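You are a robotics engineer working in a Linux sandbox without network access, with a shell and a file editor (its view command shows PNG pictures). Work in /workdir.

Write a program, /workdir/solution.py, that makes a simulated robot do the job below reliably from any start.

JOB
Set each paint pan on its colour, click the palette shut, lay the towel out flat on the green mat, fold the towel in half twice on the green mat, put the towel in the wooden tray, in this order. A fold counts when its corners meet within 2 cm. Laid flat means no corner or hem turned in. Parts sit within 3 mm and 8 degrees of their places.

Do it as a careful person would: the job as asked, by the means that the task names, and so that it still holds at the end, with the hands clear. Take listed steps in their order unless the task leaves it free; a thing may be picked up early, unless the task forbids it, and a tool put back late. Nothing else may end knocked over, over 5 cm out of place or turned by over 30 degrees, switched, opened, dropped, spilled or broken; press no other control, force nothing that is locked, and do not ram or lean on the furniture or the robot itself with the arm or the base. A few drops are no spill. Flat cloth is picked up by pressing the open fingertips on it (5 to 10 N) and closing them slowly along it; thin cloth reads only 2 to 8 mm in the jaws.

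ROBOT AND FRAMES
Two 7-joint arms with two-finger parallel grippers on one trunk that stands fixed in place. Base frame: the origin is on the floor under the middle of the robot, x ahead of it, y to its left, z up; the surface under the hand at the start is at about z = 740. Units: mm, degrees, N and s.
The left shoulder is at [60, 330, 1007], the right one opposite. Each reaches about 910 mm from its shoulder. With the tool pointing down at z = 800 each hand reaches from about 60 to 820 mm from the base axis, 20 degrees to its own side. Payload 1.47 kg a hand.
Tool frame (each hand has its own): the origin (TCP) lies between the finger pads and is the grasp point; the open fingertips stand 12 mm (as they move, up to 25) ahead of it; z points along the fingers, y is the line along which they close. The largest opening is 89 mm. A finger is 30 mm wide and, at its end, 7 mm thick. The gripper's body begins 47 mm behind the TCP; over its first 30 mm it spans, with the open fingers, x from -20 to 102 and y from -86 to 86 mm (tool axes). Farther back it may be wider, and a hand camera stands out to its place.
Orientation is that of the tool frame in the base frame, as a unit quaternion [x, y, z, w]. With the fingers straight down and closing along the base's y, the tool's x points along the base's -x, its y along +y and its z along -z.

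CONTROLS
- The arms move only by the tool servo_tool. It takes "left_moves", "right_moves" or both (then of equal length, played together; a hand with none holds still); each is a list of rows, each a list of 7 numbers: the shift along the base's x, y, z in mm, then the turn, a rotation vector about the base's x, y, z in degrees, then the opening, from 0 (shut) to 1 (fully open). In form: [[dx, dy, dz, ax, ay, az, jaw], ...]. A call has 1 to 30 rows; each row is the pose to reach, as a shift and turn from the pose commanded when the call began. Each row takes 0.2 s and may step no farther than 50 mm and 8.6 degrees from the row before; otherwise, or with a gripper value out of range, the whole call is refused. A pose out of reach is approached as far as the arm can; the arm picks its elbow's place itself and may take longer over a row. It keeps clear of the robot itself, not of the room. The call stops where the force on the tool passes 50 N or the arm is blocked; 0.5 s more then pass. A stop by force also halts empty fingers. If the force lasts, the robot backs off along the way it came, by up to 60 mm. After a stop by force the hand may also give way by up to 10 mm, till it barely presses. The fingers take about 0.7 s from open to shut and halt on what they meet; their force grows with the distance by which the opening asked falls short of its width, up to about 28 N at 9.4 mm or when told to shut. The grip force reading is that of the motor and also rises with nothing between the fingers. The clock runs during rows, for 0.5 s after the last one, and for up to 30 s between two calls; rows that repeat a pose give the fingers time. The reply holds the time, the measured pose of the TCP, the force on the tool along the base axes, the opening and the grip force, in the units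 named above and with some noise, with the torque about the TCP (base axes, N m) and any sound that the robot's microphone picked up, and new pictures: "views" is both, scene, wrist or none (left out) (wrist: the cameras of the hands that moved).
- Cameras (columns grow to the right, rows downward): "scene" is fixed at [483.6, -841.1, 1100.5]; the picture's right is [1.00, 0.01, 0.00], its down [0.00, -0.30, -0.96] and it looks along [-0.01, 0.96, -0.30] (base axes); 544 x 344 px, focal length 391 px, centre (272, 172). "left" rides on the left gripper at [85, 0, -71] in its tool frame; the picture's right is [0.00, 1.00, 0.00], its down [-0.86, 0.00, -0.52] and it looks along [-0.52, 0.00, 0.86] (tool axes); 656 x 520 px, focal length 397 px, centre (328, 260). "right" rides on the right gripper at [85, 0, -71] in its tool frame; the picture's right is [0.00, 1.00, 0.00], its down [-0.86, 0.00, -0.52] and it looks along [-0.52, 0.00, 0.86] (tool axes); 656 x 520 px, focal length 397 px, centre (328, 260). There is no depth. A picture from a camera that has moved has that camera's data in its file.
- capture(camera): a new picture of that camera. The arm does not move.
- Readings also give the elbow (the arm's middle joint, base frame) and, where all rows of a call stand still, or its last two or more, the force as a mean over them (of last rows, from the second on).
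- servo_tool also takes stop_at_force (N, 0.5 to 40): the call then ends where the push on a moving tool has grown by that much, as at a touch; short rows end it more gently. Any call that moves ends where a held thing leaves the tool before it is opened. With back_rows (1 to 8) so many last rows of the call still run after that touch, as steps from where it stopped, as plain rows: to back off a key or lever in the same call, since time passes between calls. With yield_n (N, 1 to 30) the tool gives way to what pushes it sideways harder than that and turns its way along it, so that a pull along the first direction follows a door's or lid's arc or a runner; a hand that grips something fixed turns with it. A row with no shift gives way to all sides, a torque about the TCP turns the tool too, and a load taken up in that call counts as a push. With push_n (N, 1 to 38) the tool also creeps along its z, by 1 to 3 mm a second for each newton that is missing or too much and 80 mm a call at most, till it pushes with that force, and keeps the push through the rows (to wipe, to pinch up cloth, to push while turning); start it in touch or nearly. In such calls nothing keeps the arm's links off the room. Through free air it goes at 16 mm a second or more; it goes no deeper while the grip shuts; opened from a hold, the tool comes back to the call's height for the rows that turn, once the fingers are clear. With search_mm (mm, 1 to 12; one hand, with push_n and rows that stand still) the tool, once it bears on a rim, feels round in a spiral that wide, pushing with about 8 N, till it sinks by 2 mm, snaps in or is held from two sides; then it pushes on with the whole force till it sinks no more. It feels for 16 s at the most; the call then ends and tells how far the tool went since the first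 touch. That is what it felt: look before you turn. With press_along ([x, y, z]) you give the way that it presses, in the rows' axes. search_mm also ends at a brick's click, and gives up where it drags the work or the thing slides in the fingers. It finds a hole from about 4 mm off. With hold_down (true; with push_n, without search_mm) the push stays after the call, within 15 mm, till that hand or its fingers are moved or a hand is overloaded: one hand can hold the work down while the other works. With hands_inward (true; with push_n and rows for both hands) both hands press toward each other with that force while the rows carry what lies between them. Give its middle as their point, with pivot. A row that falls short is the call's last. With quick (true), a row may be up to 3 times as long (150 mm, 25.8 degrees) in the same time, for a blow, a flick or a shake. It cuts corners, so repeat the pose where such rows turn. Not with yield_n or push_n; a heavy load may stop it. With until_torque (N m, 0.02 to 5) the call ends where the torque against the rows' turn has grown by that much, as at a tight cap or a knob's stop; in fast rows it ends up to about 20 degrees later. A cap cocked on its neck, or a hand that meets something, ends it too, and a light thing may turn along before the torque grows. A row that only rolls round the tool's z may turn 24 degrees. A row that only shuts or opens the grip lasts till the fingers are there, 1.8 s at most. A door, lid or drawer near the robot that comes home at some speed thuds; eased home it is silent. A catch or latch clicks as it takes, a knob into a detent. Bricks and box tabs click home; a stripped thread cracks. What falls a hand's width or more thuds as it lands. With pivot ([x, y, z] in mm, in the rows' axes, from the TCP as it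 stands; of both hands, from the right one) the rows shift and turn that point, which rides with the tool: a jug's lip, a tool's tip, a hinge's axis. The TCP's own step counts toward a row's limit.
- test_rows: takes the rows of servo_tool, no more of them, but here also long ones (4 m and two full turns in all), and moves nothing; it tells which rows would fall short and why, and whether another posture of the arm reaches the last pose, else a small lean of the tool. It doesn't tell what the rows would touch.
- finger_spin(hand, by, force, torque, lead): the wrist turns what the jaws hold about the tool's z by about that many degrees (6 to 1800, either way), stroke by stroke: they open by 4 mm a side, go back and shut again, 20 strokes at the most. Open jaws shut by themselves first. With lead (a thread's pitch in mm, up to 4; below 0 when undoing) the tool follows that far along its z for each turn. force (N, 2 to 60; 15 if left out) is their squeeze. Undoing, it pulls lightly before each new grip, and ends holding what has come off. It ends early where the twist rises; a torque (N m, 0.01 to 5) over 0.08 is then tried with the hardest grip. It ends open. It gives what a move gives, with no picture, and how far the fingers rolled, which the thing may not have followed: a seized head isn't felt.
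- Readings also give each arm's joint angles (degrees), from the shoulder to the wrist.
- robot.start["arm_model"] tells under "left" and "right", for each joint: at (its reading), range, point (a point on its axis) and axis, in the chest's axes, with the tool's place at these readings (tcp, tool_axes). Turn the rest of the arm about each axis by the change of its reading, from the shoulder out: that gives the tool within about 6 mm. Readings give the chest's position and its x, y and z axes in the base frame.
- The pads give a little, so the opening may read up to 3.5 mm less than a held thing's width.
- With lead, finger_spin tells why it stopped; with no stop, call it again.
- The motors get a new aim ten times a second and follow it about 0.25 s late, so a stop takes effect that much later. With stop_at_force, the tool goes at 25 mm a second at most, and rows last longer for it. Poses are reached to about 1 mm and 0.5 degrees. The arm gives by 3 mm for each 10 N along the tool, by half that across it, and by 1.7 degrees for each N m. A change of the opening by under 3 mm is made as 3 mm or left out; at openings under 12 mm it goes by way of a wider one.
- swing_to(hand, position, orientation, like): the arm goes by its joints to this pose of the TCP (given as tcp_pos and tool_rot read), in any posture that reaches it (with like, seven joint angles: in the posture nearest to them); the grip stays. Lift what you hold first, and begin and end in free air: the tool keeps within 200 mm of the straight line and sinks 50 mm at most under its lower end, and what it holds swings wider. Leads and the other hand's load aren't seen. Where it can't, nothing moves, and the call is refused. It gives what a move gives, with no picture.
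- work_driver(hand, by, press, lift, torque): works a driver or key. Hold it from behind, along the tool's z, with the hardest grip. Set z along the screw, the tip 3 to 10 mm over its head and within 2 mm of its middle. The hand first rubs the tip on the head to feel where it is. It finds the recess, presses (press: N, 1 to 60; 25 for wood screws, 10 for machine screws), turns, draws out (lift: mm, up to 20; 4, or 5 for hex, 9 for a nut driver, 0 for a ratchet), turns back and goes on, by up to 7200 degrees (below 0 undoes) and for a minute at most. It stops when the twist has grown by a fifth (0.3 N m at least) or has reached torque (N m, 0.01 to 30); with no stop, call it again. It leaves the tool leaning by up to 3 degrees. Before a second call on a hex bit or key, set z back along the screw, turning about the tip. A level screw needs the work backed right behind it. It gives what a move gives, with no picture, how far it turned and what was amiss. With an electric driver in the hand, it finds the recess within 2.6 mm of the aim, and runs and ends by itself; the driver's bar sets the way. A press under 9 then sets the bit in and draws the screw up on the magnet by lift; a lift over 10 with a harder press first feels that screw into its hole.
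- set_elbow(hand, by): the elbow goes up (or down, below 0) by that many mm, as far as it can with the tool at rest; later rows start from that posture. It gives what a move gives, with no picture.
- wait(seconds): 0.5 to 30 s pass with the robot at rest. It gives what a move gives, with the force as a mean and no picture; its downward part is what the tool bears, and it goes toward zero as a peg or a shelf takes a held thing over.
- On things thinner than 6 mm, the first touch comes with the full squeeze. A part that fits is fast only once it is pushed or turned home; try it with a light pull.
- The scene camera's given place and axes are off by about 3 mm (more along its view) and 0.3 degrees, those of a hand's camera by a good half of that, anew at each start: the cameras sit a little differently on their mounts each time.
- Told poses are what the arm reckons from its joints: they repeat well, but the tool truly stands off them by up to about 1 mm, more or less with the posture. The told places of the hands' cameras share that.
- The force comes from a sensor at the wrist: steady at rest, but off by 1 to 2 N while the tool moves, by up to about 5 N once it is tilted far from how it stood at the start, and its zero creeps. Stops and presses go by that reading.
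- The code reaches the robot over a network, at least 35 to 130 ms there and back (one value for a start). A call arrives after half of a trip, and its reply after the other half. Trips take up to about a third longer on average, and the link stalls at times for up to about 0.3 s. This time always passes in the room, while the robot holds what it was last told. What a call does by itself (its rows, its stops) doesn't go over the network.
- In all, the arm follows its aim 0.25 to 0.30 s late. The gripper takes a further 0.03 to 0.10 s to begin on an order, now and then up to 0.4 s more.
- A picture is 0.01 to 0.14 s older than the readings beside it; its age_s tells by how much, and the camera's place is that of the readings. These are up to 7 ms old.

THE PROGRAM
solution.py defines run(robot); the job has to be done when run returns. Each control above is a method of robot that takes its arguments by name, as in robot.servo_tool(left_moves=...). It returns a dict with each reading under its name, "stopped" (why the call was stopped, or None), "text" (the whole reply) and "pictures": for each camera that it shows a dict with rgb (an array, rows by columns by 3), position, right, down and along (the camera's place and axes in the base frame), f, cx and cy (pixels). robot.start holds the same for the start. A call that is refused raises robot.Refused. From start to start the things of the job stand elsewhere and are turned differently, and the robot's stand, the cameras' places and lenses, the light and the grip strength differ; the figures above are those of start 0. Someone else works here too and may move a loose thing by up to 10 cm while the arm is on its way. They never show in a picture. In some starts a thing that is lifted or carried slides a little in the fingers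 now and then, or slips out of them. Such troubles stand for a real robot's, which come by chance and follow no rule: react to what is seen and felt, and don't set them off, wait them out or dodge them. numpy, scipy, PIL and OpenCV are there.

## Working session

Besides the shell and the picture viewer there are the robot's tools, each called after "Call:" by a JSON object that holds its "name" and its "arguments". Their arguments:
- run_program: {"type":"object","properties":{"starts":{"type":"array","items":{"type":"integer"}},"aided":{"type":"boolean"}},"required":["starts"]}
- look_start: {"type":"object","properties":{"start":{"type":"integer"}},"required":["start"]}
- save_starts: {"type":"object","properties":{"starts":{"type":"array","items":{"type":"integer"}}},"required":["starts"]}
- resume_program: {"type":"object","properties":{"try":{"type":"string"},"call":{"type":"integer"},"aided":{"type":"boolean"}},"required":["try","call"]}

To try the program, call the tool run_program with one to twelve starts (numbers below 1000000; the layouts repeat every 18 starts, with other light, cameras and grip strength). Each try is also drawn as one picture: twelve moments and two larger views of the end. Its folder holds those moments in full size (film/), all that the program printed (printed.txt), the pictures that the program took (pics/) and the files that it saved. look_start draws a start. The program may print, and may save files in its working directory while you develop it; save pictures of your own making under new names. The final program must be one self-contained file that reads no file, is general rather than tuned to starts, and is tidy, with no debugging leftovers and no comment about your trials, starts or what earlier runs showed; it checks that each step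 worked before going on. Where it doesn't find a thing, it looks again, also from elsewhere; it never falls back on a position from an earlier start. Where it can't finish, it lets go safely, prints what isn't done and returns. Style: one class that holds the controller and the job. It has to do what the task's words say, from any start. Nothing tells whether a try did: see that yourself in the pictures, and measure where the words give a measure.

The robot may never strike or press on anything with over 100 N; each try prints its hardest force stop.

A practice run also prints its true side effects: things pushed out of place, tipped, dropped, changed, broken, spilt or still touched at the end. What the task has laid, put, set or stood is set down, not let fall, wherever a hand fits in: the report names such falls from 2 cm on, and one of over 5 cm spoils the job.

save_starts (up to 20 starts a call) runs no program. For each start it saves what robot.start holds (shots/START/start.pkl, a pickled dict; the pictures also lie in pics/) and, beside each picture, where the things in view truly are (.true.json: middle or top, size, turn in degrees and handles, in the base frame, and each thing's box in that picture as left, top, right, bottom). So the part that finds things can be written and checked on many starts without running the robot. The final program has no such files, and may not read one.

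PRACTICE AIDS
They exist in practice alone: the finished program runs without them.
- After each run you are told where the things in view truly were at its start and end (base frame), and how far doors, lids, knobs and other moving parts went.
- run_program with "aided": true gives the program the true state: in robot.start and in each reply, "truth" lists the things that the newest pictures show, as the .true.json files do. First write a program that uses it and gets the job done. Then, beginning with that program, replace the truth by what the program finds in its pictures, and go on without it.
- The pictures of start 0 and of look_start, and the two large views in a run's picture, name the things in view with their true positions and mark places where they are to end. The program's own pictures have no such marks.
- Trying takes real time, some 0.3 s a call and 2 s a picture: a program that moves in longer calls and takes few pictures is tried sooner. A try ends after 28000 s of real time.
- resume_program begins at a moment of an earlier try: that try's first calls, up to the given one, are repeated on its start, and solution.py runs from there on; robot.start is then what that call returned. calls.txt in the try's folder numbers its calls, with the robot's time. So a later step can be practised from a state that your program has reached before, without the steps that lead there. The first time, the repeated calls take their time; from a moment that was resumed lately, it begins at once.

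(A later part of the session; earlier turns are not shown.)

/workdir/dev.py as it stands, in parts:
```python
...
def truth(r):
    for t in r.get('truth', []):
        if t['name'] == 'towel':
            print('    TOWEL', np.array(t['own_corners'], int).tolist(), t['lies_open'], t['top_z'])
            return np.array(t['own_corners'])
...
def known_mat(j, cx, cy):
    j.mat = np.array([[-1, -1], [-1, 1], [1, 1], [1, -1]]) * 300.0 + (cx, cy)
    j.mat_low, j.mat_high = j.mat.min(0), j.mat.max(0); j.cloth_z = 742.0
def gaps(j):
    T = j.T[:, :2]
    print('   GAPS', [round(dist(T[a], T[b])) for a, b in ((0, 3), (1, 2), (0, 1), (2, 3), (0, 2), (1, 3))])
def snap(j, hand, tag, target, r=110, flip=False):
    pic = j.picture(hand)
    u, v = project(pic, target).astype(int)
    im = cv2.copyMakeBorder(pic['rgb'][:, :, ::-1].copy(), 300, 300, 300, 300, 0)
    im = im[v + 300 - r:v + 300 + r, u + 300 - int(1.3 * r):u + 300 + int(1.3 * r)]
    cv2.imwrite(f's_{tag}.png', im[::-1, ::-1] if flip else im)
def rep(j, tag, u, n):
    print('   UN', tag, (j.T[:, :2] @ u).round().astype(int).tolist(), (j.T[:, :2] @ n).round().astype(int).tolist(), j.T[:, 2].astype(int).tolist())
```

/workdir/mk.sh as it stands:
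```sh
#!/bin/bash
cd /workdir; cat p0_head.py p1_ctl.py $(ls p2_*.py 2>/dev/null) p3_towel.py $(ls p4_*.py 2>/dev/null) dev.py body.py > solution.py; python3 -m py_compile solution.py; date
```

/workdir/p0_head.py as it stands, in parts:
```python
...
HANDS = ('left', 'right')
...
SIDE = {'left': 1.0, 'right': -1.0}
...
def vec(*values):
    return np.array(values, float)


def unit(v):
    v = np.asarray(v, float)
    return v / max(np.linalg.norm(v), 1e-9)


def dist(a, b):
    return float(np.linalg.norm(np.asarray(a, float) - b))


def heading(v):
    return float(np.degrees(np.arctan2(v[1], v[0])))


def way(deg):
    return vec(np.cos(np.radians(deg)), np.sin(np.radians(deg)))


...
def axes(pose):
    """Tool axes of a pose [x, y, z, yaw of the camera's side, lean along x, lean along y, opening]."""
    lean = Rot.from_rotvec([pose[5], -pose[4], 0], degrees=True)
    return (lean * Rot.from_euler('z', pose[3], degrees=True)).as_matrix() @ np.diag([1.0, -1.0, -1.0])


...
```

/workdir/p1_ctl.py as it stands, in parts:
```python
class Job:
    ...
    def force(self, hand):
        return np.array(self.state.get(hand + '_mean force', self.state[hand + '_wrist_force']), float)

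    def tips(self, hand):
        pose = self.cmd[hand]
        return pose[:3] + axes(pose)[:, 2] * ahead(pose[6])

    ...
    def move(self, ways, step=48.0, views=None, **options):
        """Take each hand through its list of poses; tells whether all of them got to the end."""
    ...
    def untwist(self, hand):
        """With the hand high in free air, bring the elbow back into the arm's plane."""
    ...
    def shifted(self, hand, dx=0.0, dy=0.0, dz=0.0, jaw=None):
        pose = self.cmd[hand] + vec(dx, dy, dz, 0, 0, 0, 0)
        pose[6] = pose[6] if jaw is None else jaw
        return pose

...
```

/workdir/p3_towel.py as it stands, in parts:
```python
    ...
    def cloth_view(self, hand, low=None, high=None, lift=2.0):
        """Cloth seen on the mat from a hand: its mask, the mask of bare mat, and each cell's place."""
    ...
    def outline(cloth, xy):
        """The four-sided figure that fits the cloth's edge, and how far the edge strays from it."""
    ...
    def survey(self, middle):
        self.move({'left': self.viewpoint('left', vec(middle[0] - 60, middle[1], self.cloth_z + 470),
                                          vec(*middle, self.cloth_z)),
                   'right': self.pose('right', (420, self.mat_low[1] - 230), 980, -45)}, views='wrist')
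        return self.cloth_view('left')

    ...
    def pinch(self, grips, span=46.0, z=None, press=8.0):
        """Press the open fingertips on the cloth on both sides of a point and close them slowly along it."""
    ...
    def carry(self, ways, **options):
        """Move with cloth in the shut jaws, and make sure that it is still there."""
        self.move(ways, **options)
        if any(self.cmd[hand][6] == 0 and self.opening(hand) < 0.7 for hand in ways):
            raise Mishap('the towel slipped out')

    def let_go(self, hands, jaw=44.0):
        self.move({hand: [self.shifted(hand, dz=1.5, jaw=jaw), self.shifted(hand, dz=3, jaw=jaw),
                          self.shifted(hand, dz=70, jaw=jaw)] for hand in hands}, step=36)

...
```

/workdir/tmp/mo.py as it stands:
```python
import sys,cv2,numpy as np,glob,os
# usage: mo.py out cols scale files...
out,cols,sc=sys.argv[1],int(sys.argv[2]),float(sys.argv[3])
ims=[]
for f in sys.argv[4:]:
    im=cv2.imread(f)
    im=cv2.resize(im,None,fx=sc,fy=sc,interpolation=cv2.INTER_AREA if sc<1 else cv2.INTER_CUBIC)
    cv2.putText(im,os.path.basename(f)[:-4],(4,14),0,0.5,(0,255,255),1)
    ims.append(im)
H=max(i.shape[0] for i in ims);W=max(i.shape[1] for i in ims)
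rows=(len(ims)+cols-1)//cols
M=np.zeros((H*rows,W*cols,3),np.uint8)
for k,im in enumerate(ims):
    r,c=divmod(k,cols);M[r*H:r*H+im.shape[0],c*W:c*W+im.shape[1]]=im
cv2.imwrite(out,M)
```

Call:
{"name": "resume_program", "arguments": {"try": "027_start0", "call": 53, "aided": true}}

```text
start 0: the program ran to its end; ended at 173 s after 20 calls; force stops 0; side effects: none; picture: runs/033_start0/film.png
truly, at the start (base frame, mm): pocket palette middle [465.0, -110.0, 745.0], turned -90.0 degrees; paint pan middle [521.0, -86.0, 747.0], turned -2.0 degrees; paint pan middle [461.0, -230.0, 747.0], turned 122.0 degrees; paint pan middle [640.0, -126.0, 747.0], turned -105.0 degrees; paint pan middle [531.0, -196.0, 747.0], turned -78.0 degrees; paint pan middle [614.0, -45.0, 747.0], turned 100.0 degrees; paint pan middle [585.0, -139.0, 747.0], turned -96.0 degrees; paint pan middle [679.0, -187.0, 747.0], turned -143.0 degrees; palette lid middle [585.0, -259.0, 750.0], turned -178.0 degrees; towel middle [754.0, -119.0, 758.0], its own corners [[761.0, -69.0, 754.0], [821.0, -216.0, 741.0], [757.0, -147.0, 772.0], [662.0, -9.0, 741.0]], 26% lying open; green mat top [490.0, 305.0, 742.0], turned 90.0 degrees; cloth tray top [318.0, -150.0, 745.0], turned -90.0 degrees; wooden tray middle [318.0, -150.0, 752.0], turned -90.0 degrees
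truly, at the end (base frame, mm): pocket palette middle [465.0, -110.0, 745.0], turned -90.0 degrees; paint pan middle [521.0, -86.0, 747.0], turned -2.0 degrees; paint pan middle [461.0, -230.0, 747.0], turned 122.0 degrees; paint pan middle [640.0, -126.0, 747.0], turned -105.0 degrees; paint pan middle [531.0, -196.0, 747.0], turned -78.0 degrees; paint pan middle [614.0, -45.0, 747.0], turned 100.0 degrees; paint pan middle [585.0, -139.0, 747.0], turned -96.0 degrees; paint pan middle [679.0, -187.0, 747.0], turned -143.0 degrees; palette lid middle [585.0, -259.0, 750.0], turned -178.0 degrees; towel middle [504.0, 224.0, 747.0], its own corners [[455.0, 402.0, 743.0], [644.0, 178.0, 744.0], [652.0, 171.0, 743.0], [431.0, 398.0, 753.0]], 45% lying open; green mat top [490.0, 305.0, 742.0], turned 90.0 degrees; cloth tray top [318.0, -150.0, 745.0], turned -90.0 degrees; wooden tray middle [318.0, -150.0, 752.0], turned -90.0 degrees
3, 743, 743, 749]
[60 servo t=146.8 +2.1 real 6] l 434.8 348.6 767.6 45.8 0.2 -0.2 46.4 F[-1.0,-0.7,5.9] g1 q[-7,6,4,43]
[61 servo t=148.2 +1.4 real 6] l 435.2 348.9 769.1 45.6 0.3 -0.2 34.4 F[-0.3,1.0,4.7] g1 q[-7,6,4,43]
    TOWEL [[446, 400, 749], [663, 155, 743], [665, 141, 743], [430, 378, 743]] 0.47 770.0
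   UN B [-42, -368, -379, -45] [598, 573, 564, 571] [749, 743, 743, 743]
[62 servo t=149.9 +1.7 real 6] l 434.8 348.3 758.1 45.6 0.2 0.1 84.8 F[-0.2,0.3,3.7] g2 q[-7,8,4,44]
[63 servo t=151.6 +1.7 real 7] l 436.1 348.3 764.2 45.6 0.3 -0.1 64.8 F[-0.7,0.0,6.4] g2 q[-7,7,4,43]
    TOWEL [[451, 394, 743], [663, 155, 743], [665, 141, 743], [433, 376, 744]] 0.47 769.0
   UN B [-49, -368, -379, -49] [597, 573, 564, 571] [743, 743, 743, 744]
[64 servo t=152.6 +1.0 real 3] l 433.7 347.2 766.1 45.6 0.3 -0.1 67.6 F[-0.1,-0.4,0.0] g0 q[-7,6,4,43]
[65 servo t=154.0 +1.4 real 6] l 433.8 347.6 771.2 45.6 0.4 -0.1 26.4 F[0.2,0.0,0.0] g0 q[-7,5,4,43]
    TOWEL [[463, 377, 743], [663, 155, 743], [665, 141, 743], [440, 370, 745]] 0.47 772.0
[66 servo t=155.7 +1.7 real 7] l 434.5 348 796.4 45.6 0.2 -0.1 6.8 F[-0.4,-0.3,0.1] g17 q[-7,1,4,43]
    TOWEL [[469, 368, 775], [664, 152, 743], [665, 139, 743], [443, 377, 757]] 0.46 804.0
   UN B [-80, -371, -381, -55] [591, 571, 563, 579] [775, 743, 743, 757]
[67 servo t=157.2 +1.5 real 5] l 434.1 348.2 795.9 45.6 0 0 84 F[-0.2,0.0,0.1] g0 q[-7,1,4,43]
   UN C [-80, -371, -381, -55] [591, 571, 563, 579] [775, 743, 743, 757]
[68 servo t=159.7 +2.5 real 4] l 601.1 186.6 758.3 45.6 0.2 -0.1 84.4 F[-0.2,0.2,3.9] g1 q[7,34,7,65]
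[69 servo t=161.8 +2.1 real 9] l 600.8 187 768.5 45.5 0.3 -0.2 40.4 F[0.3,-1.0,3.4] g0 q[7,32,7,64]
    TOWEL [[448, 405, 743], [650, 166, 743], [652, 155, 743], [422, 400, 753]] 0.47 777.0
   UN C [-40, -351, -360, -24] [603, 572, 565, 581] [743, 743, 743, 753]
[70 servo t=162.6 +0.8 real 3] l 599.5 187.7 769.7 45.6 0.3 -0.1 44.4 F[0.0,0.0,0.1] g0 q[7,32,7,64]
[71 servo t=169.0 +6.4 real 20] l 599.6 187.8 770.9 45.6 0.3 -0.1 26.4 F[0.1,0.1,0.1] g0 q[7,32,7,64]
    TOWEL [[448, 405, 743], [646, 175, 743], [653, 162, 743], [422, 400, 753]] 0.47 778.0
[72 servo t=170.8 +1.8 real 9] l 599.5 188 795.8 45.6 0.1 -0.2 4.8 F[0.1,-0.1,0.1] g28 q[7,29,8,64]
    TOWEL [[455, 402, 743], [628, 189, 743], [637, 181, 743], [431, 398, 753]] 0.44 804.0
   UN C [-47, -319, -331, -32] [605, 573, 573, 586] [743, 743, 743, 753]
[73 servo t=173.0 +2.2 real 6] l 599.7 187.8 795.8 45.6 0 -0.1 84.4 F[-0.2,-0.2,0.0] g0 q[7,29,7,63]
```

```bash
cd /workdir && grep -av "TOWEL" runs/033*/printed.txt | cut -c1-130 | head -32; python3 tmp/mo.py tmp/a.png 3 1.2 runs/033*/s_*.png
```

```text
   UN A [6, -386, -389, -11] [564, 558, 556, 547] [743, 743, 743, 748]
[54 servo t=136.5 +3.7 real 7] l 521.8 264.3 758.7 45.9 0.3 0.1 82.8 F[-0.6,0.1,5.6] g2 q[0,20,7,58]
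[55 servo t=138.2 +1.7 real 7] l 522.3 264.6 764 45.5 0.2 -0.1 66 F[0.6,0.0,4.6] g2 q[0,20,7,57]
   UN A [-6, -378, -381, -22] [571, 566, 562, 555] [743, 743, 743, 748]
[56 servo t=139.6 +1.4 real 4] l 520.3 264.6 764.8 45.5 0.2 -0.1 70 F[-0.1,0.0,-0.1] g0 q[0,19,8,57]
[57 servo t=141.1 +1.5 real 5] l 520.3 264.3 771.6 45.5 0.2 -0.1 26.4 F[0.0,0.1,0.1] g0 q[0,18,8,57]
[58 servo t=142.7 +1.6 real 7] l 519.9 264.7 795.6 45.5 0.2 -0.1 12.4 F[-0.2,-0.3,-0.4] g27 q[0,15,8,56]
   UN A [-34, -368, -379, -38] [594, 573, 564, 569] [743, 743, 743, 749]
[59 servo t=144.7 +2.0 real 5] l 520.1 263.8 796 45.7 0.1 0 84.4 F[0.0,-0.1,0.0] g0 q[0,15,8,56]
   UN B [-34, -368, -379, -38] [594, 573, 564, 569] [743, 743, 743, 749]
[60 servo t=146.8 +2.1 real 6] l 434.8 348.6 767.6 45.8 0.2 -0.2 46.4 F[-1.0,-0.7,5.9] g1 q[-7,6,4,43]
[61 servo t=148.2 +1.4 real 6] l 435.2 348.9 769.1 45.6 0.3 -0.2 34.4 F[-0.3,1.0,4.7] g1 q[-7,6,4,43]
   UN B [-42, -368, -379, -45] [598, 573, 564, 571] [749, 743, 743, 743]
[62 servo t=149.9 +1.7 real 6] l 434.8 348.3 758.1 45.6 0.2 0.1 84.8 F[-0.2,0.3,3.7] g2 q[-7,8,4,44]
[63 servo t=151.6 +1.7 real 7] l 436.1 348.3 764.2 45.6 0.3 -0.1 64.8 F[-0.7,0.0,6.4] g2 q[-7,7,4,43]
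   UN B [-49, -368, -379, -49] [597, 573, 564, 571] [743, 743, 743, 744]
[64 servo t=152.6 +1.0 real 3] l 433.7 347.2 766.1 45.6 0.3 -0.1 67.6 F[-0.1,-0.4,0.0] g0 q[-7,6,4,43]
[65 servo t=154.0 +1.4 real 6] l 433.8 347.6 771.2 45.6 0.4 -0.1 26.4 F[0.2,0.0,0.0] g0 q[-7,5,4,43]
[66 servo t=155.7 +1.7 real 7] l 434.5 348 796.4 45.6 0.2 -0.1 6.8 F[-0.4,-0.3,0.1] g17 q[-7,1,4,43]
   UN B [-80, -371, -381, -55] [591, 571, 563, 579] [775, 743, 743, 757]
[67 servo t=157.2 +1.5 real 5] l 434.1 348.2 795.9 45.6 0 0 84 F[-0.2,0.0,0.1] g0 q[-7,1,4,43]
   UN C [-80, -371, -381, -55] [591, 571, 563, 579] [775, 743, 743, 757]
[68 servo t=159.7 +2.5 real 4] l 601.1 186.6 758.3 45.6 0.2 -0.1 84.4 F[-0.2,0.2,3.9] g1 q[7,34,7,65]
[69 servo t=161.8 +2.1 real 9] l 600.8 187 768.5 45.5 0.3 -0.2 40.4 F[0.3,-1.0,3.4] g0 q[7,32,7,64]
   UN C [-40, -351, -360, -24] [603, 572, 565, 581] [743, 743, 743, 753]
[70 servo t=162.6 +0.8 real 3] l 599.5 187.7 769.7 45.6 0.3 -0.1 44.4 F[0.0,0.0,0.1] g0 q[7,32,7,64]
[71 servo t=169.0 +6.4 real 20] l 599.6 187.8 770.9 45.6 0.3 -0.1 26.4 F[0.1,0.1,0.1] g0 q[7,32,7,64]
[72 servo t=170.8 +1.8 real 9] l 599.5 188 795.8 45.6 0.1 -0.2 4.8 F[0.1,-0.1,0.1] g28 q[7,29,8,64]
   UN C [-47, -319, -331, -32] [605, 573, 573, 586] [743, 743, 743, 753]
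[73 servo t=173.0 +2.2 real 6] l 599.7 187.8 795.8 45.6 0 -0.1 84.4 F[-0.2,-0.2,0.0] g0 q[7,29,7,63]
```

View /workdir/tmp/a.png

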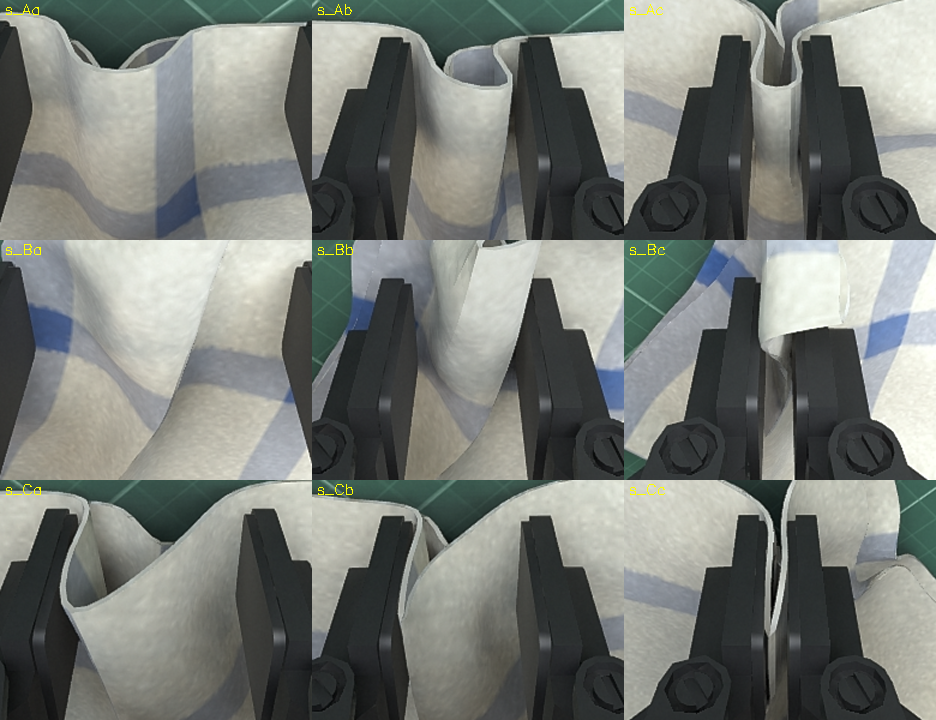

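```bash
cd /workdir && cat > body.py <<'E'
def halves(j, q):
    order = np.argsort(q @ way(45))
    return q[order[:2]].mean(0), q[order[2:]].mean(0)

def fold1(j, q, C, ang=135, off=6):
    R, L = (q[0] + q[1]) / 2, (q[2] + q[3]) / 2
    u = unit(L - R)
    a0 = heading(u)
    R, L = R + 16 * u + off * way(a0 - 90), L - 16 * u + off * way(a0 - 90)
    j.pinch({'right': (R, a0 - 180), 'left': (L, a0)})
    half = dist(R, L) / 2 + 1.5
    mid = (R + L) / 2
    def both(c, ang, h):
        u = way(ang)
        return {'right': j.pose('right', c - half * u, j.cloth_z + h, ang - 180), 'left': j.pose('left', c + half * u, j.cloth_z + h, ang)}
    n = way(ang - 90)
    S = C - 62 * n
    def go(P, ang, **kw):
        j.carry({h: [p[h] for p in P] for h in HANDS}, views='scene', **kw)
        rep(j, 'f1', way(ang), way(ang - 90))
    go([both(mid, a0, 60), both(mid, a0, 155), both(mid, a0, 155)] + [both(S + 165 * n, ang, 155)] * 3, ang, step=30)
    go([both(S + 130 * n, ang, 120), both(S + 35 * n, ang, 30), both(S, ang, 6)], ang, step=22)
    j.let_go(HANDS, 30)

def fold2(j, S, E, press=6, span=50, lean=15, inset=4.5):
    n = unit(E - S); a = heading(n); u = way(a + 90)
    G = {'left': E - (inset + 14.5) * n, 'right': S + 14 * n}
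    Y = {'left': a, 'right': a - 180}
    W = {'left': span, 'right': 84}
    rep(j, 'start', u, n)
    level = {h: 742.0 for h in HANDS}
    def pose(k, jaw, h=0, rub=0, s=0, out=0):
        p = j.pose(k, G[k] + (rub + SIDE[k] * out) * n + s * u, level[k] + h, Y[k], jaw, lean=-lean * n * (k == 'left'))
        p[2] += 15 * abs(axes(p)[2, 0])
        return p
    j.move({k: pose(k, W[k], 90, out=30) for k in HANDS})
    j.move({k: [pose(k, W[k], 40), pose(k, W[k], 14), pose(k, W[k], 5)] + [pose(k, W[k])] * 3 for k in HANDS}, step=[48] + [30] * 5, views='wrist')
    snap(j, 'left', 'a0', vec(*G['left'], 755), 110)
    for k in HANDS:
        level[k] -= np.clip(0.3 * (press - j.force(k)[2]), -6, 6)
    for tag, fs in (('a', (1, .88, .76, .64, .64)), ('b', (.52, .4, .4)), ('d', (.28, .16, 0, 0, 0))):
        j.move({k: [pose(k, f * W[k], 0, 0.6 * (-1) ** i) for i, f in enumerate(fs)] for k in HANDS}, views='wrist')
        rep(j, tag, u, n)
        snap(j, 'left', tag, vec(*G['left'], 755), 110)
    P = lambda s, h: {k: pose(k, 0, h + 742 - level[k] + (2 if k == 'left' else 0), s=s, out=1) for k in HANDS}
    def go(ps, **kw):
        j.carry({h: [p[h] for p in ps] for h in HANDS}, views='both', **kw)
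        rep(j, 'go', u, n)
    go([P(0, 100), P(60, 205), P(60, 205), P(60, 205)], step=30)
    snap(j, 'left', 'e', j.tips('left'), 110)
    go([P(20, 170), P(-70, 140), P(-130, 100), P(-180, 55), P(-205, 14)], step=25)
    j.move({h: [j.shifted(h, jaw=30), j.shifted(h, jaw=30), j.shifted(h, dz=70, jaw=30)] for h in HANDS}, step=36)

def run(robot):
    j = Job(robot)
    known_mat(j, 490, 305); j.ncall = 48
    j.T = truth(robot.start)
    q, st = j.outline(*j.cloth_view('left')[::2]); print(q.round(), st)
    for h in HANDS: j.untwist(h)
    fold1(j, q, vec(480, 220))
    cloth, bare, xy = j.survey((480, 220)); gaps(j)
    q, st = j.outline(cloth, xy)
    fold2(j, *halves(j, q))
    j.move({'right': j.pose('right', (500, -200), 950)})
    j.untwist('right')
    cloth, bare, xy = j.survey((540, 160)); gaps(j)
E
./mk.sh
```

```text
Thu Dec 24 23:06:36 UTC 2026
```

Call:
{"name": "resume_program", "arguments": {"try": "026_start0", "call": 48, "aided": true}}

```text
start 0: the program ran to its end; ended at 165 s after 18 calls; force stops 0; side effects: none; picture: runs/034_start0/film.png
truly, at the start (base frame, mm): pocket palette middle [465.0, -110.0, 745.0], turned -90.0 degrees; paint pan middle [521.0, -86.0, 747.0], turned -2.0 degrees; paint pan middle [461.0, -230.0, 747.0], turned 122.0 degrees; paint pan middle [640.0, -126.0, 747.0], turned -105.0 degrees; paint pan middle [531.0, -196.0, 747.0], turned -78.0 degrees; paint pan middle [614.0, -45.0, 747.0], turned 100.0 degrees; paint pan middle [585.0, -139.0, 747.0], turned -96.0 degrees; paint pan middle [679.0, -187.0, 747.0], turned -143.0 degrees; palette lid middle [585.0, -259.0, 750.0], turned -178.0 degrees; towel middle [754.0, -119.0, 758.0], its own corners [[761.0, -69.0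, 754.0], [821.0, -216.0, 741.0], [757.0, -147.0, 772.0], [662.0, -9.0, 741.0]], 26% lying open; green mat top [490.0, 305.0, 742.0], turned 90.0 degrees; cloth tray top [318.0, -150.0, 745.0], turned -90.0 degrees; wooden tray middle [318.0, -150.0, 752.0], turned -90.0 degrees
truly, at the end (base frame, mm): pocket palette middle [465.0, -110.0, 745.0], turned -90.0 degrees; paint pan middle [521.0, -86.0, 747.0], turned -2.0 degrees; paint pan middle [461.0, -230.0, 747.0], turned 122.0 degrees; paint pan middle [640.0, -126.0, 747.0], turned -105.0 degrees; paint pan middle [531.0, -196.0, 747.0], turned -78.0 degrees; paint pan middle [614.0, -45.0, 747.0], turned 100.0 degrees; paint pan middle [585.0, -139.0, 747.0], turned -96.0 degrees; paint pan middle [679.0, -187.0, 747.0], turned -143.0 degrees; palette lid middle [585.0, -259.0, 750.0], turned -178.0 degrees; towel middle [575.0, 123.0, 747.0], its own corners [[535.0, 233.0, 747.0], [570.0, 227.0, 746.0], [543.0, 235.0, 743.0], [533.0, 222.0, 754.0]], 27% lying open; green mat top [490.0, 305.0, 742.0], turned 90.0 degrees; cloth tray top [318.0, -150.0, 745.0], turned -90.0 degrees; wooden tray middle [318.0, -150.0, 752.0], turned -90.0 degrees
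,173]
    TOWEL [[377, 402, 748], [664, 134, 743], [668, 125, 743], [392, 399, 751]] 0.52 755.0
[58 servo t=143.9 +2.3 real 12] l 522.1 263.3 771.2 46.6 -9.8 -11.3 31.6 F[1.3,-0.5,4.5] g1 q[3,23,0,38] r 437.2 176.8 766.2 -133.2 -0 0.1 52.8 F[-0.9,-0.5,5.0] g0 q[71,48,-24,173]
    TOWEL [[377, 390, 748], [653, 134, 743], [656, 124, 743], [392, 388, 751]] 0.49 764.0
   UN a [-6, -383, -392, -18] [542, 546, 541, 551] [748, 743, 743, 751]
[59 servo t=145.1 +1.2 real 8] l 522.4 263.6 771.7 46.5 -9.9 -11.1 19.6 F[0.7,-0.3,5.3] g1 q[3,23,0,38] r 437 177.2 768.4 -133.2 0.1 0 33.6 F[-1.0,-0.7,5.0] g0 q[71,48,-24,173]
    TOWEL [[377, 381, 748], [646, 137, 743], [649, 127, 743], [389, 381, 750]] 0.47 769.0
   UN b [-12, -375, -385, -21] [536, 543, 538, 544] [748, 743, 743, 750]
[60 servo t=147.0 +1.9 real 12] l 522.6 262.7 772.5 46.7 -10.3 -11.2 3.6 F[0.0,-1.0,7.5] g28 q[3,23,0,38] r 437.8 177 768.6 -133.2 0.2 0.2 3.6 F[0.0,-0.8,4.8] g28 q[72,48,-24,173]
    TOWEL [[379, 371, 748], [636, 143, 743], [640, 131, 743], [389, 373, 749]] 0.44 774.0
   UN d [-21, -364, -375, -27] [530, 541, 535, 538] [748, 743, 743, 749]
[61 servo t=149.9 +2.9 real 20] l 476.6 305.5 976.2 46.8 -10.4 -11.2 3.6 F[-1.0,-0.7,0.2] g28 q[1,-1,-3,40] r 391.4 216.4 972 -133.2 0.1 0 3.6 F[0.7,1.1,0.4] g28 q[88,45,-52,175]
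    TOWEL [[465, 295, 774], [502, 274, 790], [480, 288, 767], [457, 296, 771]] 0.06 975.0
   UN go [-135, -177, -151, -129] [534, 544, 539, 529] [774, 790, 767, 771]
[62 servo t=153.6 +3.7 real 24] l 670.3 122.5 786.4 46.8 -10.3 -11.1 3.6 F[0.0,-0.8,0.5] g28 q[12,52,2,55] r 584.6 34.3 781.5 -133.2 0 0.3 3.6 F[0.6,1.5,0.7] g28 q[66,56,-46,145]
    TOWEL [[535, 233, 747], [570, 227, 746], [543, 235, 743], [533, 222, 754]] 0.24 784.0
   UN go [-229, -258, -233, -235] [537, 556, 544, 527] [747, 746, 743, 754]
[63 servo t=155.3 +1.7 real 8] l 669.5 123.9 854.6 46.9 -10.4 -11.2 29.6 F[0.6,0.6,-0.4] g0 q[12,47,2,57] r 583.8 34.1 849.6 -133.2 0.1 0 29.6 F[-0.3,0.4,-0.6] g0 q[67,50,-49,147]
[64 servo t=157.9 +2.6 real 2] r 499.7 -199.5 975.3 -133.2 0.2 0.2 29.6 F[-0.2,0.3,0.1] g0 q[114,12,-102,138]
[65 swing t=161.6 +3.7 real 3] r 500 -199 975.7 -133.5 0 0.5 29.6 F[0.0,0.4,-0.1] g0 q[16,-2,0,149]
[66 servo t=164.7 +3.1 real 5] l 439.2 159.5 1107.4 0.4 28 0.2 88.8 F[-0.6,-0.4,-1.0] g0 q[19,-31,9,32] r 419.6 -226 1004 -44.8 0.3 0.2 29.6 F[0.0,-0.1,0.4] g0 q[22,-20,-5,62]
    TOWEL [[535, 233, 747], [570, 227, 746], [543, 235, 743], [533, 222, 754]] 0.27 770.0
   GAPS [11, 28, 36, 16, 8, 37]
```

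```bash
cd /workdir && grep -a "UN\|GAPS" runs/034*/printed.txt | cut -c1-220; python3 tmp/mo.py tmp/a.png 5 1.1 runs/034*/s_*.png
```

```text
   UN f1 [16, -373, -383, -1] [593, 621, 603, 599] [778, 769, 765, 766]
   UN f1 [18, -375, -384, 5] [552, 564, 561, 559] [748, 743, 743, 751]
   GAPS [16, 10, 393, 389, 402, 380]
   UN start [3, -391, -400, -11] [552, 553, 550, 559] [748, 743, 743, 751]
   UN a [-6, -383, -392, -18] [542, 546, 541, 551] [748, 743, 743, 751]
   UN b [-12, -375, -385, -21] [536, 543, 538, 544] [748, 743, 743, 750]
   UN d [-21, -364, -375, -27] [530, 541, 535, 538] [748, 743, 743, 749]
   UN go [-135, -177, -151, -129] [534, 544, 539, 529] [774, 790, 767, 771]
   UN go [-229, -258, -233, -235] [537, 556, 544, 527] [747, 746, 743, 754]
   GAPS [11, 28, 36, 16, 8, 37]
```

View /workdir/tmp/a.png

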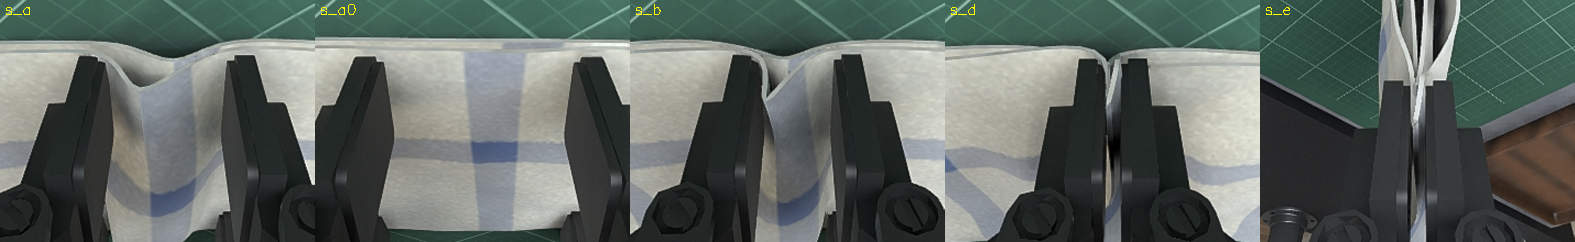

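```bash
cd /workdir; ls; cat mk.sh; cat p0_head.py p1_ctl.py
```

```text
__pycache__
base.py
body.py
dev.py
mk.sh
p0_head.py
p1_ctl.py
p3_towel.py
pics
runs
shots
solution.py
start0
tmp
#!/bin/bash
cd /workdir; cat p0_head.py p1_ctl.py $(ls p2_*.py 2>/dev/null) p3_towel.py $(ls p4_*.py 2>/dev/null) dev.py body.py > solution.py; python3 -m py_compile solution.py; date
"""Fill and shut a paint palette, then spread, fold and put away a towel."""
import cv2
import numpy as np
from scipy import ndimage, optimize
from scipy.spatial.transform import Rotation as Rot

HANDS = ('left', 'right')
OTHER = {'left': 'right', 'right': 'left'}
SIDE = {'left': 1.0, 'right': -1.0}
SHOULDER = {'left': np.array([60.0, 330.0, 1007.0]), 'right': np.array([60.0, -330.0, 1007.0])}
FULL = 88.8                                      # largest opening of the jaws
EYE = np.array([85.0, 0.0, -71.0])               # hand camera in the tool frame
GAZE = np.array([-0.515, 0.0, 0.857])            # and the way it looks
TOWEL = (400.0, 300.0)


class Unfinished(Exception):
    """A step of the job could not be done."""


class Mishap(Exception):
    """A try at a step went wrong; the step can be begun again."""


def vec(*values):
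    return np.array(values, float)


def unit(v):
    v = np.asarray(v, float)
    return v / max(np.linalg.norm(v), 1e-9)


def dist(a, b):
    return float(np.linalg.norm(np.asarray(a, float) - b))


def heading(v):
    return float(np.degrees(np.arctan2(v[1], v[0])))


def way(deg):
    return vec(np.cos(np.radians(deg)), np.sin(np.radians(deg)))


def wrap(deg, period=360.0):
    return (deg + period / 2) % period - period / 2


def disc(radius):
    return cv2.getStructuringElement(cv2.MORPH_ELLIPSE, (2 * radius + 1, 2 * radius + 1))


def opened(mask, radius):
    return cv2.morphologyEx(mask.astype(np.uint8), cv2.MORPH_OPEN, disc(radius)) > 0


def closed(mask, radius):
    return cv2.morphologyEx(mask.astype(np.uint8), cv2.MORPH_CLOSE, disc(radius)) > 0


def grown(mask, radius):
    return cv2.dilate(mask.astype(np.uint8), disc(radius)) > 0


def largest(mask):
    labels, count = ndimage.label(mask)
    if count == 0:
        return mask
    return labels == 1 + np.argmax(np.bincount(labels.ravel())[1:])


def axes(pose):
    """Tool axes of a pose [x, y, z, yaw of the camera's side, lean along x, lean along y, opening]."""
    lean = Rot.from_rotvec([pose[5], -pose[4], 0], degrees=True)
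    return (lean * Rot.from_euler('z', pose[3], degrees=True)).as_matrix() @ np.diag([1.0, -1.0, -1.0])


def ahead(opening):
    """How far the fingertips stand ahead of the TCP; they swing on a link as they close."""
    return np.sqrt(55.0 ** 2 - (opening / 2 - 8.9) ** 2) - 30.0


def project(pic, points):
    d = np.asarray(points, float) - pic['position']
    depth = np.maximum(d @ pic['along'], 1.0)
    return np.stack([pic['cx'] + pic['f'] * (d @ pic['right']) / depth,
                     pic['cy'] + pic['f'] * (d @ pic['down']) / depth], -1)


def on_plane(pic, pixels, z):
    px = np.asarray(pixels, float)
    ray = (pic['along'] + (px[..., :1] - pic['cx']) / pic['f'] * pic['right']
           + (px[..., 1:] - pic['cy']) / pic['f'] * pic['down'])
    return (pic['position'] + ray * (z - pic['position'][2]) / ray[..., 2:])[..., :2]


def plan_view(pic, low, high, z, cell=1.0):
    """The picture as it falls on the level plane z: colours, where it is valid, and each cell's place."""
    x, y = np.meshgrid(np.arange(low[0], high[0], cell), np.arange(low[1], high[1], cell), indexing='ij')
    px = project(pic, np.dstack([x, y, np.full_like(x, z)])).astype(np.float32) - 0.5
    rgb = cv2.remap(pic['rgb'].astype(np.float32), px, None, cv2.INTER_LINEAR)
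    seen = cv2.remap(pic['clear'].astype(np.uint8), px, None, cv2.INTER_NEAREST) > 0
    return rgb, seen, np.dstack([x, y])


def chroma(rgb):
    """Log ratios of green to red and of green to blue, which shade leaves alone."""
    log = np.log(np.asarray(rgb, np.float32) + 6.0)
    return np.stack([log[..., 1] - log[..., 0], log[..., 1] - log[..., 2]], -1)


class Job:
    def __init__(self, robot):
        self.robot = robot
        self.state = robot.start
        self.cmd = {hand: self.measured(hand) for hand in HANDS}
        for pose in self.cmd.values():
            pose[6] *= pose[6] > 12
        self.table = 740.0
        self.mat = None
        self.facing = {}

    # ------------------------------------------------------------------ moving

    def measured(self, hand):
        frame = Rot.from_quat(self.state[hand + '_tool_rot']).as_matrix()
        place = np.array(self.state[hand + '_tcp_pos'], float)
        lean = unit(frame[:2, 2]) * np.degrees(np.arccos(np.clip(-frame[2, 2], -1, 1)))
        side = Rot.from_rotvec([lean[1], -lean[0], 0], degrees=True).inv().apply(frame[:, 0])
        guess = heading(place - SHOULDER[hand]) + SIDE[hand] * self.state[hand + '_joint angles'][6]
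        return vec(*place, guess + wrap(heading(side) - guess), *lean, self.opening(hand))

    def opening(self, hand):
        return float(self.state[hand + '_opening'])

    def force(self, hand):
        return np.array(self.state.get(hand + '_mean force', self.state[hand + '_wrist_force']), float)

    def tips(self, hand):
        pose = self.cmd[hand]
        return pose[:3] + axes(pose)[:, 2] * ahead(pose[6])

    @staticmethod
    def reaches(hand, pose):
        along = axes(pose)[:, 2]
        wrist = pose[:3] - 247 * along - SHOULDER[hand]
        return np.linalg.norm(wrist - 76 * unit(wrist - along * (wrist @ along))) < 634

    @staticmethod
    def easy_yaw(hand, xy, yaw):
        """Of the two turns that close along the same line, the one farther from the wrist's stops."""
        out = heading(np.asarray(xy[:2]) - SHOULDER[hand][:2])
        return out + wrap(yaw - out, 180)

    def pose(self, hand, xy, z, yaw=None, jaw=None, lean=(0, 0), give=None):
        """The pose with the fingertips at xy, z. Where reach is short, the tool leans along give."""
        yaw = self.cmd[hand][3] if yaw is None else yaw
        jaw = self.cmd[hand][6] if jaw is None else jaw
        out = unit(np.asarray(xy[:2]) - SHOULDER[hand][:2])
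        give = out if give is None else unit(give) * np.sign(out @ give)
        pose = vec(0, 0, 0, yaw, *lean, jaw)
        for _ in range(80):
            pose[:3] = vec(xy[0], xy[1], z) - axes(pose)[:, 2] * ahead(jaw)
            if self.reaches(hand, pose):
                break
            pose[4:6] += give
        return pose

    def viewpoint(self, hand, eye, target, yaw=0.0, jaw=FULL, above=10.0):
        """The pose whose camera, near eye, has target some degrees above the picture's middle."""
        gaze = Rot.from_euler('y', above, degrees=True).apply(GAZE)
        eye, pose = np.array(eye, float), vec(0, 0, 0, yaw, 0, 0, jaw)
        for _ in range(60):
            for _ in range(8):
                pose[4:6] += np.degrees(unit(target - eye) - axes(pose) @ gaze)[:2]
            pose[:3] = eye - axes(pose) @ EYE
            if self.reaches(hand, pose):
                break
            eye += 8 * unit(SHOULDER[hand] - eye)
        return pose

    def call(self, name, **args):
        self.state = getattr(self.robot, name)(**args)
        return self.state

    def move(self, ways, step=48.0, views=None, **options):
        """Take each hand through its list of poses; tells whether all of them got to the end."""
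        ways = {hand: np.atleast_2d(np.array(poses, float)) for hand, poses in ways.items()}
        count = max(len(poses) for poses in ways.values())
        last = {hand: self.cmd[hand] for hand in ways}
        path = {hand: [] for hand in ways}
        for k, length in enumerate(np.broadcast_to(step, count)):
            goal = {hand: poses[min(k, len(poses) - 1)] for hand, poses in ways.items()}
            rows = max(max(dist(goal[h][:3], last[h][:3]) / length, dist(goal[h][3:6], last[h][3:6]) / 8.0)
                       for h in ways)
            rows = max(1, int(np.ceil(rows - 1e-6)))
            for hand in ways:
                path[hand] += list(np.linspace(last[hand], goal[hand], rows + 1)[1:])
            last = goal
        while True:
            size = min(30, *(len(poses) for poses in path.values()))
            while any(dist(p[3:6], self.cmd[h][3:6]) > 170 for h in path for p in path[h][:size]):
                size -= 1
            part = {hand: poses[:size] for hand, poses in path.items()}
            path = {hand: poses[size:] for hand, poses in path.items()}
            final = not any(len(poses) for poses in path.values())
            if not self.play(part, **options, **({'views': views} if views and final else {})):
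                return False
            if final:
                return True

    def play(self, part, **options):
        rows = {}
        for hand, poses in part.items():
            back = axes(self.cmd[hand]).T
            rows[hand + '_moves'] = [
                [float(v) for v in (*(p[:3] - self.cmd[hand][:3]),
                                    *Rot.from_matrix(axes(p) @ back).as_rotvec(degrees=True),
                                    np.clip(p[6] / FULL, 0, 1))] for p in poses]
        reply = self.call('servo_tool', **rows, **options)
        whole = not reply['stopped'] and 'out of reach' not in reply['text']
        for hand, poses in part.items():
            self.cmd[hand] = poses[-1].copy()
            if not whole or 'push_n' in options:
                self.cmd[hand][:6] = self.measured(hand)[:6]
        return whole

    def untwist(self, hand):
        """With the hand high in free air, bring the elbow back into the arm's plane."""
        joints = self.state[hand + '_joint angles']
        if abs(joints[2]) > 40:
            out = heading(self.cmd[hand][:2] - SHOULDER[hand][:2])
            try:
                self.call('swing_to', hand=hand, position=self.state[hand + '_tcp_pos'],
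                          orientation=self.state[hand + '_tool_rot'], like=[out, 0, 0, 110, 0, 70, joints[6]])
            except self.robot.Refused:
                return
            self.cmd[hand][:6] = self.measured(hand)[:6]

    def shifted(self, hand, dx=0.0, dy=0.0, dz=0.0, jaw=None):
        pose = self.cmd[hand] + vec(dx, dy, dz, 0, 0, 0, 0)
        pose[6] = pose[6] if jaw is None else jaw
        return pose

    def pause(self, hands, rows=2, views=None):
        self.move({hand: [self.cmd[hand]] * rows for hand in hands}, views=views)

    # ------------------------------------------------------------------ seeing

    def picture(self, hand):
        """The hand camera's picture from where the hand is now, with its own fingers masked."""
        pictures = self.state.get('pictures') or {}
        pic = dict(pictures[hand] if hand in pictures else self.robot.capture(camera=hand)['pictures'][hand])
        for key in ('position', 'right', 'down', 'along'):
            pic[key] = np.array(pic[key], float)
        pic['clear'] = self.finger_mask(pic, self.opening(hand))
        return pic

    @staticmethod
    def finger_mask(pic, opening):
        lens = dict(pic, position=EYE, right=vec(0, 1, 0), down=np.cross(GAZE, [0, 1, 0]), along=GAZE)
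        clear = np.ones(pic['rgb'].shape[:2], np.uint8)
        half, end = opening / 2, ahead(opening)
        for sign in (-1, 1):
            for solid in ([(16, half - 1, end + 1), (16, half + 8, end + 1), (16, half - 1, end - 50), (16, half + 8, end - 50)],
                          [(16, half, end - 19), (16, half + 12, end - 19), (16, half, end - 50), (16, half + 13, end - 50)],
                          [(15, half + 2, end - 42), (15, half + 18, end - 44), (15, 14, -66), (15, 42, -66)]):
                points = [(s * x, sign * y, z) for x, y, z in solid for s in (-1, 1)]
                cv2.fillConvexPoly(clear, cv2.convexHull(project(lens, points).astype(np.int32)), 0)
        clear[[0, -1]] = 0
        clear[:, [0, -1]] = 0
        return clear > 0
```

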